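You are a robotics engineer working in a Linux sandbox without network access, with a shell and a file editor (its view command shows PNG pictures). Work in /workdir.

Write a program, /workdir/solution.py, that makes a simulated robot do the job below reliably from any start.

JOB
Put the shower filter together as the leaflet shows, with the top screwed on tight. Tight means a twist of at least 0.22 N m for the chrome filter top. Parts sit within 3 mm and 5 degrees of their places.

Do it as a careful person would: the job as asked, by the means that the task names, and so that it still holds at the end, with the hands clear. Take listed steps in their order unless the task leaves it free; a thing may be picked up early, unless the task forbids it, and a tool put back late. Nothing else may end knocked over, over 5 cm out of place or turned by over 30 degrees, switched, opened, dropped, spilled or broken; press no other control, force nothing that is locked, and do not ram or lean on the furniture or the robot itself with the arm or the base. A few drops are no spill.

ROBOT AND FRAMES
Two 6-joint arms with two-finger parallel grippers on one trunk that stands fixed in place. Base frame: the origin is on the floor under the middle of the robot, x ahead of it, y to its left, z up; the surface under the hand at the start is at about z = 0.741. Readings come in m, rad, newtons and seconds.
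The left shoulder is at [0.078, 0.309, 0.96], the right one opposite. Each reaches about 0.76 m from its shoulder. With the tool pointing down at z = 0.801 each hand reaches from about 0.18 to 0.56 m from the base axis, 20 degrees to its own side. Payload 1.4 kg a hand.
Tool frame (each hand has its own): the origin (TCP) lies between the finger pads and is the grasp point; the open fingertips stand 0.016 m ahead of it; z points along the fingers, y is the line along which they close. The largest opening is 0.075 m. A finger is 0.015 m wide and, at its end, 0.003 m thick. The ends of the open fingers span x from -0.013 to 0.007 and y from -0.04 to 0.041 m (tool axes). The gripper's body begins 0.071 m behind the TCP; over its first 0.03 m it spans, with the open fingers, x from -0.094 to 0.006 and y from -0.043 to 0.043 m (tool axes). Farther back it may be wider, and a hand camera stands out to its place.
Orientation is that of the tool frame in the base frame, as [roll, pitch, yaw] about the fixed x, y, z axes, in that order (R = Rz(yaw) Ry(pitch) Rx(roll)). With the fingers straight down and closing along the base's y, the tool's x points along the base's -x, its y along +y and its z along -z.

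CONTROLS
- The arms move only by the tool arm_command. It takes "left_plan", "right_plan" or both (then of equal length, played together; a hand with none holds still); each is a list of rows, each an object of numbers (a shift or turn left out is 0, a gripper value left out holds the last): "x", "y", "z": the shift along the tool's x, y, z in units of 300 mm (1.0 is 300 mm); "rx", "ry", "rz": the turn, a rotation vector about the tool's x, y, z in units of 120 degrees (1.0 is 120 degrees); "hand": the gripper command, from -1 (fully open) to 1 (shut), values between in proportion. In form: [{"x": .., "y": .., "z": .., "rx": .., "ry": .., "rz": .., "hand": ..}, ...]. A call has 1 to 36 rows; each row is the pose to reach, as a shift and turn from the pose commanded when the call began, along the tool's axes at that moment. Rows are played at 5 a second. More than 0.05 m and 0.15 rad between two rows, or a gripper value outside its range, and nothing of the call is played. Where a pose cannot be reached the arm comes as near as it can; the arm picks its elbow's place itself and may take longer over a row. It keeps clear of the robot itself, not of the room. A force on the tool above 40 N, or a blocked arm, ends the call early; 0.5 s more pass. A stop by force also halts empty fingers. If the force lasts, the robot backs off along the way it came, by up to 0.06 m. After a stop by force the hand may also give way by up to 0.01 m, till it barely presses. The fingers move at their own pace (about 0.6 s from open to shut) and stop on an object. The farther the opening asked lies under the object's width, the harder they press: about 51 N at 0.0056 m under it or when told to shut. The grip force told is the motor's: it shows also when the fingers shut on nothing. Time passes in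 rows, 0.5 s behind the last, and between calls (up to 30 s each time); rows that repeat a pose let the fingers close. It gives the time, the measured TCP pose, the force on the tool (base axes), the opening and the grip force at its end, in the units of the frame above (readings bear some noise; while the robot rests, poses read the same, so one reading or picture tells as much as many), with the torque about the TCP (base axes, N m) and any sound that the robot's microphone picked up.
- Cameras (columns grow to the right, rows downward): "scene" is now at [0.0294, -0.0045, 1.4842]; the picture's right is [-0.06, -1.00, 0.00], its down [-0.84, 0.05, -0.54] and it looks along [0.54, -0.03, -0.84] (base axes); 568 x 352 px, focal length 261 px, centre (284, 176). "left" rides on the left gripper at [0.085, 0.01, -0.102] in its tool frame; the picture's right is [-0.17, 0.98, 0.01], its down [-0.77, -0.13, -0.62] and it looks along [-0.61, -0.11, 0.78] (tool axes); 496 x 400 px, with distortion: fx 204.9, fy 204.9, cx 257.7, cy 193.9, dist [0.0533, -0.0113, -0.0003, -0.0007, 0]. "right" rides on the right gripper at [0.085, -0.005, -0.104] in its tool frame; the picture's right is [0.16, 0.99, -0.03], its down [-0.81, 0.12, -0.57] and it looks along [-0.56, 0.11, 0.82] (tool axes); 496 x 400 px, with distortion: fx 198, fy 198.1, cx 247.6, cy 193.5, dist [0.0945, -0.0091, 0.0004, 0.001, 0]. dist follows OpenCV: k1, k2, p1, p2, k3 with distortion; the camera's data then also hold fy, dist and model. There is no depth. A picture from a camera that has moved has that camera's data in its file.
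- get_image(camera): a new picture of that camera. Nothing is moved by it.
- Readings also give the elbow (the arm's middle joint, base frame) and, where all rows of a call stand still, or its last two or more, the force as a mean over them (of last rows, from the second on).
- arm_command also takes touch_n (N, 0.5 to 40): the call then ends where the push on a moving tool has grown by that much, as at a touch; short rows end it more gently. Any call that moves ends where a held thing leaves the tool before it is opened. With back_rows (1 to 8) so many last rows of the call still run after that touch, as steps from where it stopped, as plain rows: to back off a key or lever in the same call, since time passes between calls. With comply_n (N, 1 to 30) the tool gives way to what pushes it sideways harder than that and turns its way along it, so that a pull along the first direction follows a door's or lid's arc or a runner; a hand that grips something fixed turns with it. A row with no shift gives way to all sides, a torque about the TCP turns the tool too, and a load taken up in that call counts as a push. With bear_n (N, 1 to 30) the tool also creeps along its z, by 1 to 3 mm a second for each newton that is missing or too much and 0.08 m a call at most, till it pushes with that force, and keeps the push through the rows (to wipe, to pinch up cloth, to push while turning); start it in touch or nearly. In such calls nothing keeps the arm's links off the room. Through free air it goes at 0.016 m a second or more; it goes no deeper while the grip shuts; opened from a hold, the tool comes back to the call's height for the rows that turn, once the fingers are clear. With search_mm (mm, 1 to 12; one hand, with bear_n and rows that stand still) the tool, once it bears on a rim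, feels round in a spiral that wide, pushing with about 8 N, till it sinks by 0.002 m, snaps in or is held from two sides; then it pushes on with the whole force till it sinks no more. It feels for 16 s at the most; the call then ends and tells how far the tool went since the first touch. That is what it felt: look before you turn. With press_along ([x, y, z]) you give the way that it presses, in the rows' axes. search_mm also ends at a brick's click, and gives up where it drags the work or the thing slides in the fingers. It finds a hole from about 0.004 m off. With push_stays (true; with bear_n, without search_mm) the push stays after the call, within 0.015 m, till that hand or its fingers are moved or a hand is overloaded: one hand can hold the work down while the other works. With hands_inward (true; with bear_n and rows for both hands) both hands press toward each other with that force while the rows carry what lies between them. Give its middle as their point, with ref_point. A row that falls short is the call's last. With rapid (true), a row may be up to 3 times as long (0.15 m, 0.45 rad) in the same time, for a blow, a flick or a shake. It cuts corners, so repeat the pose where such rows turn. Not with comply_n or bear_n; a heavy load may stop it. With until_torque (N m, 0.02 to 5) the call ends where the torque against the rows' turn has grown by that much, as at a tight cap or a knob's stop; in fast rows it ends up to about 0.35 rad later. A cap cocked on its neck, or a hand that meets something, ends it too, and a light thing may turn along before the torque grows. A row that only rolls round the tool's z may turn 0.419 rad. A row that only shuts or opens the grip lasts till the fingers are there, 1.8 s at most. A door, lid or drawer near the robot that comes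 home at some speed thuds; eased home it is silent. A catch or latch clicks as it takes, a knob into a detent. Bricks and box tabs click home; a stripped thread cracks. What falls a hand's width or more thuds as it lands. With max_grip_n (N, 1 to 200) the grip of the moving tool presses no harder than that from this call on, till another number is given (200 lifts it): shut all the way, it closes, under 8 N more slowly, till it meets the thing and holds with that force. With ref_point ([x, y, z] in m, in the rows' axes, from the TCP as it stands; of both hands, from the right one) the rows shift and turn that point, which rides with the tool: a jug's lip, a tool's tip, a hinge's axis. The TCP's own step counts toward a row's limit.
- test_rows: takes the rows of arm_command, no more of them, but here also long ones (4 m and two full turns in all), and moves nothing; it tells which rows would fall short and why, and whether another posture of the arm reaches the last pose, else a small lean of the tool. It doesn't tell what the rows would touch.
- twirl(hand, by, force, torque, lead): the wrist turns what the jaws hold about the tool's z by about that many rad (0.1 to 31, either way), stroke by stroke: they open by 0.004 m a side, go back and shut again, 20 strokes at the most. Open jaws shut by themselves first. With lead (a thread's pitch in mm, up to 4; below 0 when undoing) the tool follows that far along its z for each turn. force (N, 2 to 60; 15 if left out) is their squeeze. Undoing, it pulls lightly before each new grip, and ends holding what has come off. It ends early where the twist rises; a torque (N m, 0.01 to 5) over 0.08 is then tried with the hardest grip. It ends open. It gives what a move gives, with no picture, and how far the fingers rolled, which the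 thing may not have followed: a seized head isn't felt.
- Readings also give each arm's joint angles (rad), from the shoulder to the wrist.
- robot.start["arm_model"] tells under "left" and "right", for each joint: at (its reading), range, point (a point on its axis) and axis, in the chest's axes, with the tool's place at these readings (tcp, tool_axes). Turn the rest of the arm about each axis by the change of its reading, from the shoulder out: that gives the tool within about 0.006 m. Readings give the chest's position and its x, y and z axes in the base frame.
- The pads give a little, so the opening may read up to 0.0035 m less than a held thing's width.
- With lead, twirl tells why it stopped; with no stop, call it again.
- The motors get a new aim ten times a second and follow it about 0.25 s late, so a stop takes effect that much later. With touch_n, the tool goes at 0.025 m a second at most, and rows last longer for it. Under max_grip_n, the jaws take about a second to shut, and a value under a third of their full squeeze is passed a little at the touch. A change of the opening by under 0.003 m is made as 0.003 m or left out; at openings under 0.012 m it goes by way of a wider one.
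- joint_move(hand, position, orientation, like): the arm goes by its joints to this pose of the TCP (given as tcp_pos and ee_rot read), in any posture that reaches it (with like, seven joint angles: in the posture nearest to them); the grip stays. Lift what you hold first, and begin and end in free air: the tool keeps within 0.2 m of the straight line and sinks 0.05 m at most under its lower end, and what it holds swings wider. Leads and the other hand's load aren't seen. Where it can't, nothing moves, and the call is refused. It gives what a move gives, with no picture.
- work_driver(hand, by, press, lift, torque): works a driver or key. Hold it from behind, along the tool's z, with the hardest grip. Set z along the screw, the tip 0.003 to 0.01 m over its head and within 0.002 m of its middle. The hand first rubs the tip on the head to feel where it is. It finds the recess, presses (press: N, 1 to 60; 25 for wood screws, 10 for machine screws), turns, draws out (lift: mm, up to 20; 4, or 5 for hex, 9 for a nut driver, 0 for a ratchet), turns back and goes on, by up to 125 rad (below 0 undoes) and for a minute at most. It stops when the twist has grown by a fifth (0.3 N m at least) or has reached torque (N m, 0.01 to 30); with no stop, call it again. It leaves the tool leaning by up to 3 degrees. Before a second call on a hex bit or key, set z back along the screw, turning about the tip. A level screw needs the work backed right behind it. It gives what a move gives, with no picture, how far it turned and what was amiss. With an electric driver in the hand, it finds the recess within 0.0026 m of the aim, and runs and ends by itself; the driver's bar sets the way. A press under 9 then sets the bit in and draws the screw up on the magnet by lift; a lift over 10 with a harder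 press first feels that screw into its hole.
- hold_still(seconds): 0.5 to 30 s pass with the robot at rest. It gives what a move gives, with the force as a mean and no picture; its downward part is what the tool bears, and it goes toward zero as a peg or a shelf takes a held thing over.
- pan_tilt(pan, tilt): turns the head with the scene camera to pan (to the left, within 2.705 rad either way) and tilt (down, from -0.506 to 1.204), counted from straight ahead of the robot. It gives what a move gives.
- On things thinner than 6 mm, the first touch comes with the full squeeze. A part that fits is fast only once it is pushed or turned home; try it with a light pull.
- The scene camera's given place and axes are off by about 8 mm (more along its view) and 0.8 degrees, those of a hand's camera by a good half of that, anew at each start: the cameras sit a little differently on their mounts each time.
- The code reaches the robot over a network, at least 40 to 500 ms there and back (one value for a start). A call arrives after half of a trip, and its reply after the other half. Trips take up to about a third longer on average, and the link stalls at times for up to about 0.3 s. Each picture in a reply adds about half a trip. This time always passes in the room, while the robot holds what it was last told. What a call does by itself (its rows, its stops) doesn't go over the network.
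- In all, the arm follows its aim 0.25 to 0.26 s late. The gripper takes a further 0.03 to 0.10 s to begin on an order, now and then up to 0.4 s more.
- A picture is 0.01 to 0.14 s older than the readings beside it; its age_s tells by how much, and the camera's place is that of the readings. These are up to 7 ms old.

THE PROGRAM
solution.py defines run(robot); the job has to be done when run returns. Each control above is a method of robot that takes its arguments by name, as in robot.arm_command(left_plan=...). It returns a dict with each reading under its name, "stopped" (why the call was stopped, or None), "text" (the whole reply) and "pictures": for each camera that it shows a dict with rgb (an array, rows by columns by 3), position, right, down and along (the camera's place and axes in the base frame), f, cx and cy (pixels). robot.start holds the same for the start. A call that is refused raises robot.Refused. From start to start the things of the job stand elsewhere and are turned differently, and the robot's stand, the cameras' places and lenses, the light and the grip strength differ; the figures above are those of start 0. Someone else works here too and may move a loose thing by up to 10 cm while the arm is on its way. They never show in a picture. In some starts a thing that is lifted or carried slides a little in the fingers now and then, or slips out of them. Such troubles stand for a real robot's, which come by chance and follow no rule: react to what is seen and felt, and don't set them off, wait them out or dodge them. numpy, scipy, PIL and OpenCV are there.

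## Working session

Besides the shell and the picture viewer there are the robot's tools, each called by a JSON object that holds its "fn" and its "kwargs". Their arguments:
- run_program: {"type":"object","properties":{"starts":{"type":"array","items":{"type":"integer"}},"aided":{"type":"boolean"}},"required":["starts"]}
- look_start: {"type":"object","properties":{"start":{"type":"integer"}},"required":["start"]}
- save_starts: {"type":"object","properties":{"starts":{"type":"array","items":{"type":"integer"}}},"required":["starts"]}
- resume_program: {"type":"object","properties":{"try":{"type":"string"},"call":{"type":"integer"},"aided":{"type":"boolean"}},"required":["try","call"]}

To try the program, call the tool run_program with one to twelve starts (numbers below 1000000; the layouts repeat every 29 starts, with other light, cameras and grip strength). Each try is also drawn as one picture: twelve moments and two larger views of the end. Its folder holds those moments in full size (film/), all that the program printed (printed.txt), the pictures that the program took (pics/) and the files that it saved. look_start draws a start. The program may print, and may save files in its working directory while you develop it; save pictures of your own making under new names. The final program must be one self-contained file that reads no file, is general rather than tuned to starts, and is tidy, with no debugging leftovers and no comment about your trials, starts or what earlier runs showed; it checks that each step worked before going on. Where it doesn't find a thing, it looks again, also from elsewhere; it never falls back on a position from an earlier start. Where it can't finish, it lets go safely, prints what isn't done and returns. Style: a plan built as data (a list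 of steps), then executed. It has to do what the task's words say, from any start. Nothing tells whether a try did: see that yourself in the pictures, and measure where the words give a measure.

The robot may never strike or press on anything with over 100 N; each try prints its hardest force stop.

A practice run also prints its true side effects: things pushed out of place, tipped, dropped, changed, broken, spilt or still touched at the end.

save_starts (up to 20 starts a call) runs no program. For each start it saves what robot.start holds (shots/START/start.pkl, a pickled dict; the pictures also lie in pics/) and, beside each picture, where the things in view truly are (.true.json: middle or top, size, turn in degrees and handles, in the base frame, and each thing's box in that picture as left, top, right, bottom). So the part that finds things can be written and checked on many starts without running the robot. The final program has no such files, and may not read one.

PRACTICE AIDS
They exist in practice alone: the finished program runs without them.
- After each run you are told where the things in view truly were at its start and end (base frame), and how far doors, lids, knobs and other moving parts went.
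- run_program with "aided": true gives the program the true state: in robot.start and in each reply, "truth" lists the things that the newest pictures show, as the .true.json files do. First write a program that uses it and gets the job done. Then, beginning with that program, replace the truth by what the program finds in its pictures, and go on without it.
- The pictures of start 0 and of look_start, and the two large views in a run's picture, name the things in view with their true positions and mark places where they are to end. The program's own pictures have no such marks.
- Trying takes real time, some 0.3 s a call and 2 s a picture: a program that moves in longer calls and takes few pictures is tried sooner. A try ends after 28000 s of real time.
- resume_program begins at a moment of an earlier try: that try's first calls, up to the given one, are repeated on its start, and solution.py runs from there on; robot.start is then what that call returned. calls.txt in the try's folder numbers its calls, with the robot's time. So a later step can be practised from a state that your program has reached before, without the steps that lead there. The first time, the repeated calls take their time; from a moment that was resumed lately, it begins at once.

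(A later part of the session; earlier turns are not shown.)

```bash
cd /workdir; ls; ls src dev; wc -l src/*; cat src/a_head.py src/b_parts.py src/c_picture.py
```

```text
dev
pics
runs
shots
solution.py
src
start0
view
dev:
ba.py
ba2.py
ba3.py
base.py
core.py
dims.py
e1.py
e2.py
e3.py
fing.py
fing2.py
fing3.py
free_006_start1.pkl
free_006_start6.pkl
lay.py
layplot.py
leaf.py
log.py
look.py
model6.py
mont.py
p1.py
p2.py
p2lib.py
p3.py
p4.py
p5.py
p6.py
p7.py
p8.py
rz.py
s1.py
sizes.py
survey.py
t.py
tleaf.py
vis0.py

src:
a_head.py
b_parts.py
c_picture.py
d_leaflet.py
e_arm.py
   71 src/a_head.py
   70 src/b_parts.py
  110 src/c_picture.py
   34 src/d_leaflet.py
  243 src/e_arm.py
  528 total
"""Put the shower filter together as the leaflet shows and screw its top on tight.

The head camera reads the order of the cartridges from the leaflet. The hand cameras find the parts
by their outlines, and each sighting also refines a model of how the arms differ from their readings.
The foot is stood where both hands reach it and the parts are threaded on under the camera's eye.
The top is run down on the table, then tightened while the other hand holds the foot.
"""
import itertools
from dataclasses import dataclass

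import cv2
import numpy as np
from scipy.linalg import block_diag
from scipy.spatial.transform import Rotation

MM = 0.001
UP = np.array([0.0, 0.0, 1.0])
UPRIGHT = np.eye(3)
NOMINAL_TABLE = 0.741


class Setback(Exception):
    """A step did not work out; it may be tried again."""


# ---------------------------------------------------------------- geometry

def unit(v):
    return v / np.maximum(np.linalg.norm(v, axis=-1, keepdims=True), 1e-12)


def length(v):
    return np.linalg.norm(v, axis=-1)


def turn(vector):
    return cv2.Rodrigues(np.array(vector, float))[0]


def turn_vector(matrix):
    return Rotation.from_matrix(matrix).as_rotvec()


def frame(axes):
    """The rotation nearest to three rounded axes."""
    u, _, v = np.linalg.svd(np.array(axes, float).T)
    return u @ v


def levelling(axis):
    """The rotation vector that stands this axis upright."""
    return unit(np.cross(axis, UP)) * np.arccos(np.clip(axis[2], -1, 1))


def tool_axes(heading, lean=0.0, roll=0.0):
    """Fingers down, leaning toward the heading and closing across it, then rolled."""
    return turn(heading * UP) @ turn([0, -lean, 0]) @ np.diag([-1.0, 1.0, -1.0]) @ turn(roll * UP)


def circle(count):
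    angle = np.arange(count) * 2 * np.pi / count
    return np.c_[np.cos(angle), np.sin(angle), np.zeros(count)]


def patch(radius, step, first=UPRIGHT[0], second=UPRIGHT[1]):
    """A square grid of shifts in the plane of two directions."""
    ticks = step * np.arange(-np.ceil(radius / step), np.ceil(radius / step) + 1)
    a, b = np.meshgrid(ticks, ticks)
    return a.reshape(-1, 1) * first + b.reshape(-1, 1) * second


# ---------------------------------------------------------------- the parts

@dataclass
class Shape:
    """A round body, in mm at nominal size, with its base at height 0."""
    rings: list   # edges: (radius, height)
    walls: list   # cylinders seen in silhouette: (radius, bottom, top)
    solids: list  # tubes that hide what is behind them: (bore, radius, bottom, top)

    @property
    def radius(self):
        return max(r for r, _ in self.rings)

    @property
    def height(self):
        return max(z for _, z in self.rings)

    def carrying(self, other, level):
        return Shape(self.rings + [(r, z + level) for r, z in other.rings],
                     self.walls + [(r, a + level, b + level) for r, a, b in other.walls],
                     self.solids + [(i, r, a + level, b + level) for i, r, a, b in other.solids])

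    def outline(self, base, axes, scale, eye, gap=2.5):
        """Points and tangents of the edges that show from the eye."""
        eye = (eye - base) @ axes / (scale * MM)
        points, tangents = [], []
        for radius, z in self.rings:
            around = circle(max(12, int(2 * np.pi * radius / gap)))
            points.append(radius * around + z * UP)
            tangents.append(np.cross(UP, around))
        for (radius, bottom, top), side in itertools.product(self.walls, (1, -1)):
            angle = np.arctan2(eye[1], eye[0]) + side * np.arccos(min(1, radius / length(eye[:2])))
            z = np.arange(bottom + gap / 2, top, gap)[:, None]
            points.append(radius * turn(angle * UP)[:, 0] + z * UP)
            tangents.append(np.ones_like(z) * side * UP)
        points, tangents = np.vstack(points), np.vstack(tangents)
        ray, shown = eye - points, np.ones(len(points), bool)
        closest = -(points * ray)[:, :2].sum(1) / length(ray[:, :2]) ** 2
        for bore, radius, bottom, top in self.solids:
            enter, leave = np.sort((np.array([[bottom + 0.3], [top - 0.3]]) - points[:, 2]) / ray[:, 2], 0).clip(0)
            off_axis = [length((points + t[:, None] * ray)[:, :2]) for t in (closest.clip(enter, leave), enter, leave)]
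            shown &= (leave <= enter) | (off_axis[0] > radius - 0.3) | (np.maximum(*off_axis[1:]) < bore)
        return base + points[shown] @ axes.T * scale * MM, tangents[shown] @ axes.T


@dataclass
class Part:
    shape: Shape
    width: float       # between the fingers, mm
    fingertips: float  # their height over the part's base, mm
    squeeze: float     # N


CARTRIDGE = Part(Shape([(22.2, 21.3), (6.3, 21.3), (22.2, 0)], [(22.2, 0, 21.3)], [(0, 22.2, 0, 21.3)]), 44.4, 7.5, 14)
PARTS = {
    "foot": Part(Shape([(30, 28), (30, 17), (4.7, 104), (5.5, 92)], [(30, 17, 28), (5.5, 26, 103)],
                       [(27.5, 30, 17, 28), (0, 30, 17, 20), (0, 5.5, 20, 103)]), 11, 60, 40),
    "washer": Part(Shape([(26, 4.9), (6.6, 4.9), (26, 0)], [], [(0, 26, 0, 4.9)]), 52.2, -4.5, 4),
    "mineral": CARTRIDGE,
    "cotton": CARTRIDGE,
    "carbon": CARTRIDGE,
    "shell": Part(Shape([(26.2, 66), (25, 0)], [(26.2, 0, 66)], []), 52.5, 38, 14),
    "top": Part(Shape([(9.25, 39), (14, 39), (29.2, 17), (29.5, 0)], [(29.5, 0, 17)],
                      [(0, 29.2, 0, 17), (0, 20, 17, 22), (0, 13.8, 17, 39)]), 59, 7.5, 25),
}
CARTRIDGES = ("mineral", "cotton", "carbon")
CUP_FLOOR, CUP_RIM, ROD_TIP = 20.0, 28.0, 104.0  # mm over the foot's base
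TOP_LOOSE, TOP_HOME = 92.0, 85.5                 # the top's base at the thread's start and end


# ---------------------------------------------------------------- pictures

def sample(image, pixels):
    flat = pixels.reshape(-1, pixels.shape[-2], 2).astype(np.float32)
    values = cv2.remap(image, flat, None, cv2.INTER_LINEAR, borderMode=cv2.BORDER_CONSTANT)
    return values.reshape(pixels.shape[:-1] + image.shape[2:])


@dataclass
class Match:
    """A shape's pose as fitted to a picture."""
    base: np.ndarray
    axes: np.ndarray
    spread: np.ndarray  # covariance of the shift of its base and of its turn
    support: float      # share of the outline in view that lies on edges
    shown: float        # share of the outline that is in view


class Picture:
    def __init__(self, data):
        self.image = cv2.GaussianBlur(np.asarray(data["rgb"], np.float32), (0, 0), 0.6)
        self.focal = np.array([data["f"], data.get("fy", data["f"])])
        self.centre = np.array([data["cx"], data["cy"]]) - 0.5
        self.lens = np.array(data.get("dist", np.zeros(5)), float)
        self.eye = np.array(data["position"], float)
        self.axes = frame([data["right"], data["down"], data["along"]])
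        self.clear = np.pad(np.ones(np.array(self.image.shape[:2]) - 6, np.float32), 3)
        gx, gy = (cv2.Sobel(self.image, cv2.CV_32F, *order) / 8 for order in ((1, 0), (0, 1)))
        xx, yy, xy = (gx * gx).mean(2), (gy * gy).mean(2), (gx * gy).mean(2)
        level = xx + yy + 25 + 0.5 * cv2.GaussianBlur(xx + yy, (0, 0), 2)
        self.edges = np.dstack([xx - yy, 2 * xy]) / level[..., None]

    def project(self, points):
        local = (points - self.eye) @ self.axes
        x, y = (np.clip(local[..., k] / np.maximum(local[..., 2], MM), -1.6, 1.6) for k in (0, 1))
        k1, k2, p1, p2, k3 = self.lens
        r = x * x + y * y
        gain = 1 + r * (k1 + r * (k2 + r * k3)) + 2 * (p1 * y + p2 * x)
        return np.stack([x * gain + p2 * r, y * gain + p1 * r], -1) * self.focal + self.centre

    def normals(self, points, tangents):
        pixels = self.project(points)
        return pixels, unit(self.project(points + 0.1 * MM * tangents) - pixels)[:, ::-1] * [1, -1]

    def hide(self, points):
        """Leave out of all searches what the hull of these points covers."""
        hull = cv2.convexHull(self.project(points).round().astype(np.int32))
        cv2.fillConvexPoly(self.clear, hull, 0)
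        cv2.polylines(self.clear, [hull], True, 0, 4)

    def colour(self, points):
        return np.median(sample(self.image, self.project(points)), axis=-2)

    def scores(self, shape, base, axes, scale, shifts):
        """How well the outline lies along edges at each of the shifts."""
        points, tangents = shape.outline(base, axes, scale, self.eye, gap=4)
        _, n = self.normals(points, tangents)
        pixels = self.project(points + shifts[:, None])
        edges, clear = sample(self.edges, pixels), sample(self.clear, pixels)
        along = edges[..., 0] * (n[:, 0] ** 2 - n[:, 1] ** 2) + edges[..., 1] * 2 * n[:, 0] * n[:, 1]
        return (along * clear).sum(1) / np.maximum(clear.sum(1), 0.7 * len(points))

    def nearest_edges(self, pixels, normals, reach, shade=None):
        """Offset along each normal to the nearest edge, and its weight; shade picks one kind of edge."""
        ticks = np.arange(-np.ceil(2 * reach) - 1, np.ceil(2 * reach) + 1.01, 0.5)
        line = pixels[:, None] + ticks[:, None] * normals[:, None]
        sideways = (normals[:, ::-1] * [1, -1])[:, None]
        profile = sum(sample(self.image, line + k * sideways) for k in (-1, 0, 1)) / 3
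        step = profile[:, 2:] - profile[:, :-2]
        size = np.sqrt((step * step).mean(-1)) if shade is None else np.maximum(step @ shade, 0)
        before, here, after = size[:, :-2], size[:, 1:-1], size[:, 2:]
        ticks = ticks[2:-2]
        offset = ticks + 0.25 * (after - before) / np.maximum(2 * here - before - after, 1e-6)
        merit = ((here >= before) & (here > after)) * np.sqrt(here) * np.exp(-0.5 * (ticks / reach) ** 2)
        best = np.arange(len(pixels)), merit.argmax(1)
        found = merit[best] > 0
        return np.where(found, offset[best], 0), found * here[best] ** 2 / (here[best] ** 2 + 25)

    def fit_points(self, points, tangents, pivot, doubt, reaches, shade=None):
        """The shift and turn about the pivot that lay these points onto edges."""
        move = np.zeros(6)
        for reach in reaches:
            rotation = turn(move[3:])
            arms = (points - pivot) @ rotation.T
            moved = pivot + move[:3] + arms
            pixels, normals = self.normals(moved, tangents @ rotation.T)
            shown = sample(self.clear, pixels) > 0.9
            offset, weight = self.nearest_edges(pixels, normals, reach, shade)
            weight *= shown
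            slope = np.stack([((self.project(moved + 1e-4 * e) - pixels) * normals).sum(1) / 1e-4 for e in UPRIGHT], 1)
            slope = np.c_[slope, np.cross(arms, slope)]
            miss = offset
            for tolerance in (1, 0.6, 0.4, 0.3):
                weighted = slope.T * weight / (1 + (miss / (tolerance * reach)) ** 2)
                spread = np.linalg.inv(weighted @ slope + np.diag(doubt ** -2))
                change = spread @ (weighted @ offset - move / doubt ** 2)
                miss = offset - slope @ change
            move += change
        return move, spread, weight[abs(miss) < 0.9].sum() / max(shown.sum(), 1), shown.mean()

    def fit(self, shape, base, axes, scale, shift, tilt):
        """Fit a shape that is expected within about this shift (m, by axis) and tilt (rad) of a pose."""
        doubt = np.r_[np.ones(3) * shift, np.ones(3) * tilt]
        for reaches in ((2.5, 1.5), (1.2, 1)):
            points, tangents = shape.outline(base, axes, scale, self.eye)
            move, spread, support, shown = self.fit_points(points, tangents, base, doubt, reaches)
            base, axes = base + move[:3], turn(move[3:]) @ axes
        return Match(base, axes, spread, support, shown)
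```

```bash
cd /workdir; cat src/d_leaflet.py src/e_arm.py; cat dev/log.py dev/s1.py dev/tleaf.py dev/mont.py
```

```text
# ---------------------------------------------------------------- the leaflet

# Places on the card, in mm right and up from the washer drawn in panel 2, and inks as shares of the paper's white.
CARD_PAPER = [(178, 88), (38, -144), (138, -144), (-44, 26), (34, 20), (122, 10), (202, 14)]
CARD_MARKS = [((-9, -3), "washer"), ((9, -3), "washer"), ((26, 59), "washer"), ((214, -130), "carbon")]
CARD_PANELS = [[(79, 5), (104, 59)], [(156, 16), (182, 59)], [(235, 19), (260, 59)]]
CARD_INKS = {"washer": (0.2, 0.32, 0.65), "mineral": (0.8, 0.4, 0.2), "cotton": (0.92, 0.92, 0.9),
             "carbon": (0.15, 0.15, 0.15), "paper": (1, 1, 1)}
CARD_LEAN, CARD_WASHER_HEIGHT = 0.52, 0.167


def cartridge_order(picture):
    """The cartridges of panels 3 to 5, or None where the card can't be read in this picture."""
    red, green, blue = np.moveaxis(picture.image, -1, 0)
    _, _, stats, blobs = cv2.connectedComponentsWithStats(np.uint8((blue > 1.5 * red + 20) & (blue > green + 15)))
    places = np.array(CARD_PAPER + [place for place, _ in CARD_MARKS] + sum(CARD_PANELS, [])) * MM
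    places = np.c_[np.zeros(len(places)), -places[:, 0], places[:, 1]]
    stances = np.array([places @ (turn(yaw * UP) @ turn([0, CARD_LEAN, 0])).T * size + nudge
                        for yaw in np.arange(-0.6, 0.6, 0.025) for size in np.arange(0.88, 1.13, 0.015)
                        for nudge in patch(3 * MM, 3 * MM, UPRIGHT[1], UP)])
    misfit = dict.fromkeys(itertools.permutations(CARTRIDGES), np.inf)
    for blob in blobs[1:][stats[1:, cv2.CC_STAT_AREA] >= 12]:
        ray = picture.axes @ np.r_[(blob - picture.centre) / picture.focal, 1]
        washer = picture.eye + ray * (NOMINAL_TABLE + CARD_WASHER_HEIGHT - picture.eye[2]) / min(ray[2], -0.05)
        colours = sample(picture.image, picture.project(washer + stances))
        colours /= np.median(colours[:, :len(CARD_PAPER)], axis=1, keepdims=True) + 1
        for order in misfit:
            inks = ["paper"] * len(CARD_PAPER) + [ink for _, ink in CARD_MARKS] + list(np.repeat(order, 2))
            wrong = length(colours - [CARD_INKS[ink] for ink in inks]).clip(0, 0.7) ** 2
            misfit[order] = min(misfit[order], wrong.sum(1).min())
    best, second = sorted(misfit, key=misfit.get)[:2]
    return best if misfit[best] < 0.7 and misfit[second] > misfit[best] + 0.6 else None


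# ---------------------------------------------------------------- the arms

JOINTS = [0, 1, 3, 4, 5, 6]                             # the third of the seven readings is no joint
JOINT_MARGIN = np.array([0.05, 0.05, 0.25, 0.05, 0.05, 0.05])
JOINT_STIFFNESS = np.array([80.0, 80, 80, 10, 10, 10])  # N m / rad
WIDE = 0.075

# How an arm differs from its readings: joint offsets, shift of its base, sag of four joints, seat of its camera.
OFFSETS, SHIFT, SAG, MOUNT = slice(0, 6), slice(6, 9), slice(9, 13), slice(13, 19)
FLAW_GUESS = np.r_[np.zeros(9), -0.035, 0.06, -0.07, -0.07, np.zeros(6)]
FLAW_DOUBT = np.r_[0.02, 0.03, 0.03, 0.05, 0.05, 0.06, [0.012] * 3, 0.02, [0.05] * 3, [0.0007] * 3, [0.004] * 3]
USUAL_LEVERS = np.array([-0.42, -0.22, 0, 0])

# One finger's outline as its camera sees it (tool axes, y from the pad), and the samples on each stretch of it.
FINGER = MM * np.array([[9.1, 20.2, -49.3], [8.1, 6.5, -14.1], [7.2, 2.3, 12.9], [7.2, 0, 14.2],
                        [-4.8, 0, 15.1], [-21.6, 0, -6.2], [-42.1, 0, -38.8]])
FINGER_SAMPLES = (12, 8, 2, 5, 8, 8)
FINGER_ROOT = MM * np.array([[9, 27, -64], [9, 30, -90], [-60, 0, -70]])
JAW_MIDDLE = MM * np.array([0, 0.6, 0])
PALM = MM * np.array(list(itertools.product((-94, -60, -25, 9), (-60, -30, 0, 30, 60), (-65, -110))), float)
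CAMERA_BOX = MM * np.array(list(itertools.product((-24, 0, 24), (-24, 0, 24), (3, -22))), float)


def both_fingers(points, opening):
    return [(points + [0, opening / 2, 0]) * [1, side, 1] + JAW_MIDDLE for side in (1, -1)]


def finger_outlines(opening):
    points, tangents = [], []
    for side, corners in zip((1, -1), both_fingers(FINGER, opening)):
        for a, b, count in zip(corners, corners[1:], FINGER_SAMPLES):
            points.append(a + (np.arange(count)[:, None] + 0.5) / count * (b - a))
            tangents.append(np.tile(side * unit(b - a), (count, 1)))
    return np.vstack(points), np.vstack(tangents)


class Arm:
    """One arm. Poses given to it and by it are true ones; joint angles are as the motors read them."""

    def __init__(self, robot, hand):
        self.robot, self.hand = robot, hand
        self.side = 1 if hand == "left" else -1
        model, chest = robot.start["arm_model"][hand], np.array(robot.start["chest position"])
        self.zero = np.array(model["at"])[JOINTS]
        self.limits = np.array(model["range"])[JOINTS].T + [JOINT_MARGIN, -JOINT_MARGIN]
        self.pivots = np.array(model["point"])[JOINTS] + chest
        self.hinges = unit(np.array(model["axis"])[JOINTS])
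        self.zero_pose = np.array(model["tcp"]) + chest, frame(model["tool_axes"])
        self.flaws = FLAW_GUESS.copy()
        self.told_mount = self.mount = None
        self.trim = np.zeros(3)  # what is added to a command against the joints' friction
        self.load = None
        self.take(robot.start)
        self.command = self.chain(self.joints)[:2]

    def take(self, reply):
        pose = reply[self.hand + "_tcp_pos"], Rotation.from_euler("xyz", reply[self.hand + "_ee_rot"]).as_matrix()
        self.joints = self.solve(*pose, np.array(reply[self.hand + "_joint angles"])[JOINTS], free=True)[0]
        self.opening = reply[self.hand + "_opening"]
        self.torque = np.array(reply[self.hand + "_torque"])

    # kinematics

    def chain(self, joints):
        """The tool's place and axes, then each joint's axis and a point on it."""
        rotation, shift, hinges, pivots = np.eye(3), np.zeros(3), [], []
        for hinge, pivot, angle in zip(self.hinges, self.pivots, joints - self.zero):
            hinges.append(rotation @ hinge)
            pivots.append(rotation @ pivot + shift)
            rotation = rotation @ turn(hinge * angle)
            shift = pivots[-1] - rotation @ pivot
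        return rotation @ self.zero_pose[0] + shift, rotation @ self.zero_pose[1], np.array(hinges), np.array(pivots)

    def levers(self, joints):
        """How far the tool rises for each radian of each joint."""
        place, _, hinges, pivots = self.chain(joints)
        return np.cross(hinges, place - pivots)[:, 2]

    def solve(self, place, axes, joints, free=False):
        """The joint angles nearest to a pose, and whether they reach it."""
        for _ in range(40):
            at, facing, hinges, pivots = self.chain(joints)
            error = np.r_[place - at, 0.2 * turn_vector(axes @ facing.T)]
            if length(error) < 1e-5:
                break
            slope = np.c_[np.cross(hinges, at - pivots), 0.2 * hinges]
            step = np.linalg.solve(slope @ slope.T + 1e-4 * np.eye(6), slope @ error)
            joints = joints + step * min(1, 0.4 / abs(step).max())
            joints = joints if free else joints.clip(*self.limits)
        return joints, length(error) < 0.3 * MM

    def sag_levers(self, joints):
        return self.levers(joints)[1:5] - USUAL_LEVERS

    def misreading(self, joints):
        return self.flaws[OFFSETS] + np.r_[0, self.flaws[SAG] * self.sag_levers(joints), 0]

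    def true_chain(self, joints):
        place, axes, hinges, pivots = self.chain(joints + self.misreading(joints))
        return place + self.flaws[SHIFT], axes, hinges, pivots + self.flaws[SHIFT]

    def pose(self):
        return self.true_chain(self.joints)[:2]

    def heading(self, place):
        """The direction in which this arm stretches out to a place."""
        x, y, _ = place - self.pivots[0]
        return np.arctan2(y, x)

    def posture(self, place, axes):
        """The readings nearest to a true pose, and whether they reach it."""
        joints = self.solve(place, axes, np.array([self.heading(place), 0.6, 1.5, 0.5, 1.57, 0]))[0]
        for _ in range(3):
            read, true = self.chain(joints), self.true_chain(joints)
            joints, reached = self.solve(read[0] + place - true[0], axes @ true[1].T @ read[1], joints)
        return joints, reached

    def camera(self, place, axes):
        shift, twist = self.flaws[MOUNT].reshape(2, 3)
        return place + axes @ (turn(twist) @ self.mount[0] + shift), axes @ turn(twist) @ self.mount[1]

    def hull(self, opening):
        """Points on the fingers, the palm and the camera, in tool axes."""
        return np.vstack([finger_outlines(opening)[0], *both_fingers(FINGER_ROOT, opening), PALM,
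                          self.mount[0] + CAMERA_BOX @ self.mount[1].T])

    # seeing

    def photograph(self):
        """A picture from the hand, placed where the camera truly is, and the joint readings that go with it."""
        picture = Picture(self.robot.get_image(camera=self.hand)["pictures"][self.hand])
        if self.mount is None:
            self.find_mount(picture)
        axes = picture.axes @ self.told_mount[1].T
        joints = self.solve(picture.eye - axes @ self.told_mount[0], axes, self.joints, free=True)[0]
        self.joints = joints
        place, axes = self.pose()
        picture.eye, picture.axes = self.camera(place, axes)
        for piece in (FINGER[1:], np.vstack([FINGER[[0, 1, -1]], FINGER_ROOT])):
            for finger in both_fingers(piece, self.opening):
                picture.hide(place + finger @ axes.T)
        picture.hide(place + PALM @ axes.T)
        return picture

    def find_mount(self, picture):
        """Measure how the camera sits on the hand from the outline of the open fingers."""
        place, axes = self.chain(self.joints)[:2]
        self.told_mount = (picture.eye - place) @ axes, axes.T @ picture.axes
        points, tangents = finger_outlines(self.opening)
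        move = picture.fit_points(place + points @ axes.T, tangents @ axes.T, picture.eye,
                                  np.repeat([0.008, 0.016], 3), (12, 8, 4, 2, 1.5, 1.5), -np.ones(3) / 3)[0]
        back = turn(-move[3:])
        self.mount = (picture.eye - back @ move[:3] - place) @ axes, axes.T @ back @ picture.axes

    # moving

    def send(self, poses, opening=None, **options):
        """Play poses, given as the motors read them."""
        for first in range(0, len(poses), 36):
            rows, (origin, facing) = [], self.command
            for place, axes in poses[first:first + 36]:
                values = np.r_[(place - origin) @ facing / 0.3, turn_vector(facing.T @ axes) / np.radians(120)]
                rows.append(dict(zip(("x", "y", "z", "rx", "ry", "rz"), values.tolist())))
                if opening is not None:
                    rows[-1]["hand"] = float(np.clip(1 - 2 * opening / WIDE, -1, 1))
            reply = self.robot.arm_command(**{self.hand + "_plan": rows}, **options)
            self.take(reply)
            self.command = place, axes
            if reply["stopped"] or "out of reach" in reply["text"]:
                self.command = self.chain(self.joints)[:2]
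                raise Setback(reply["stopped"] or f"the {self.hand} hand fell short of a pose")

    def follow(self, postures, pace=0.025, rest=1):
        """Go through postures, at most pace metres a row."""
        poses, (origin, facing) = [], self.command
        for joints in postures:
            place, axes = self.chain(joints)[:2]
            twist = turn_vector(facing.T @ axes)
            rows = int(max(length(place - origin) / pace, length(twist) / 0.14)) + 1
            poses += [(origin + (place - origin) * k / rows, facing @ turn(twist * k / rows)) for k in range(1, rows + 1)]
            origin, facing = place, axes
        self.send(poses + poses[-1:] * rest)

    def move(self, place, axes, pace=0.01):
        self.follow([self.posture(place + self.trim, axes)[0]], pace)

    def reach(self, place, axes, within=1.5 * MM, tries=1, pace=0.008):
        """Move to a pose, taking up what the soft joints fall short by; gives what is still missing."""
        for _ in range(tries):
            self.move(place, axes, pace)
            missing = place - self.pose()[0]
            self.trim = (self.trim + 0.85 * missing).clip(-0.016, 0.016)
            if (abs(missing) < within).all():
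                break
        return missing

    def swoop(self, place, axes):
        """Come down to a pose from above and aside, so that friction holds each joint back the same way each time."""
        aside = turn(self.heading(place) * UP)[:, 1]
        path = [(30, 12), (30, 12), (22, 7), (15, 2.5), (7.5, 0), (0, 0)]
        path = [place + self.trim + (up * UP + out * aside) * MM for up, out in path]
        self.follow([self.posture(point, axes)[0] for point in path], pace=0.02)

    def rise(self, height, pace=0.012):
        """Go straight up until the tool is at least this high."""
        place, axes = self.true_chain(self.solve(*self.command, self.joints, free=True)[0])[:2]
        self.follow([self.posture(np.r_[place[:2], max(height + 0.012, place[2])], axes)[0]], pace)

    def bearing(self, place, axes, force):
        """The posture to command for the tool to press straight down at a pose with this force."""
        joints = self.posture(place, axes)[0]
        return joints - force * self.levers(joints) / JOINT_STIFFNESS

    def lag(self):
        """How far each joint is behind its command."""
        return self.solve(*self.command, self.joints, free=True)[0] - self.joints

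    def open(self, opening=WIDE):
        self.load = None
        self.send([self.command] * 3, opening)

    def shut(self, squeeze):
        self.send([self.command] * 5, 0, max_grip_n=squeeze)
        for _ in range(4):
            before = self.opening
            self.send([self.command] * 2)
            if abs(self.opening - before) < 0.4 * MM:
                break

    def rest_pose(self):
        return np.array([0.27, self.side * 0.42, 0.97]), tool_axes(self.side * 0.5, 0.15)

    def reset(self):
        """Go to the rest pose by the joints, which also makes the commanded pose known."""
        place, axes = self.rest_pose()
        try:
            self.take(self.robot.joint_move(hand=self.hand, position=place.tolist(),
                                            orientation=Rotation.from_matrix(axes).as_euler("xyz").tolist()))
            self.command = place, axes
        except self.robot.Refused:
            self.move(place, axes, pace=0.025)



LOG=[]
np.set_printoptions(precision=4, suppress=True, linewidth=170)
class Spy:
    def __init__(s,robot): s.r=robot;s.last=robot.start;s.T={};s.note(robot.start);s.n=0
    def note(s,r):
        for t in r.get('truth',[]):
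            for k in ('foot','washer','mineral','cotton','carbon','shell','top','leaflet'):
                if k in t['name']: s.T[k]=t
    def __getattr__(s,n):
        a=getattr(s.r,n)
        if n in('start','Refused'): return a
        def f(**k):
            s.n+=1;r=a(**k);s.note(r)
            if n=='get_image': LOG.append(dict(n=s.n,cam=k['camera'],data=r['pictures'][k['camera']],T=dict(s.T),seen=[t['name'] for t in r.get('truth',[])],read={k:v for k,v in s.last.items() if k not in('pictures','text','truth','arm_model')}))
            elif 'clock' in r:
                s.last=r
                for l in r['text'].split('\n'):
                    if not l.startswith(('left_','right_','clock','chest','head','left joints','right joints')): print('  > call',s.n,l[:200])
            return r
        return f
def dump(robot):
    import pickle
    for l in LOG: l['data']=dict(l['data']);l['data']['rgb']=cv2.imencode('.png',np.asarray(l['data']['rgb']))[1]
    pickle.dump((LOG,{k:v for k,v in robot.start.items() if k!='pictures'}),open('log.pkl','wb'))
def run(robot):
    robot=Spy(robot);A=[Arm(robot,h) for h in('left','right')]
    for a in A: a.reset();a.open()
    robot.pan_tilt(pan=0,tilt=0.85);print(cartridge_order(Picture(robot.get_image(camera='scene')['pictures']['scene'])))
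    for a in A:
        for x,y,z,hd,ln in ((0.42,0.15,0.97,-0.3,0.35),(0.46,0.22,0.91,0.1,0.4),(0.45,0.05,0.92,-0.7,0.3)):
            a.move(np.array([x,y*a.side,z]),tool_axes(hd*a.side,ln),0.03);a.photograph();LOG[-1].update(mount=a.mount,told=a.told_mount)
        print(a.hand,(a.mount[0]-a.told_mount[0])*1000)
        a.move(*a.rest_pose(),0.03)
    dump(robot)
import sys,pickle,glob,time
src=open('dev/core.py').read().replace("    return best if misfit","    print(np.round([misfit[best],misfit[second]],2),[b[:3] for b in best],end='')\n    return best if misfit");exec(src)
for s in range(29):
    t=time.time();print(s,cartridge_order(Picture(pickle.load(open(f'shots/{s}/start.pkl','rb'))['pictures']['scene'])) is not None,round(time.time()-t,1),end=' | ' if s%2==0 else '\n')
import sys,cv2,numpy as np,glob,os
# usage: mont.py out cols scale [crop x0,y0,x1,y1] files...
out,cols,sc=sys.argv[1],int(sys.argv[2]),float(sys.argv[3]);fs=sys.argv[4:]
crop=None
if ',' in fs[0]: crop=list(map(int,fs[0].split(',')));fs=fs[1:]
ims=[]
for f in fs:
    im=cv2.imread(f)
    if crop: im=im[crop[1]:crop[3],crop[0]:crop[2]]
    if f.endswith('left.png') or f.endswith('right.png'): im=im[::-1,::-1]
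    im=cv2.resize(im,None,fx=sc,fy=sc,interpolation=cv2.INTER_CUBIC if sc>1 else cv2.INTER_AREA)
    cv2.putText(im,os.path.basename(f)[:-4],(3,14),0,0.5,(0,0,0),3);cv2.putText(im,os.path.basename(f)[:-4],(3,14),0,0.5,(0,255,255),1);ims.append(im)
H=max(i.shape[0] for i in ims);W=max(i.shape[1] for i in ims)
ims=[cv2.copyMakeBorder(i,0,H-i.shape[0],0,W-i.shape[1],0) for i in ims]
while len(ims)%cols: ims.append(ims[0]*0)
cv2.imwrite(out,np.vstack([np.hstack(ims[i:i+cols]) for i in range(0,len(ims),cols)]))
```

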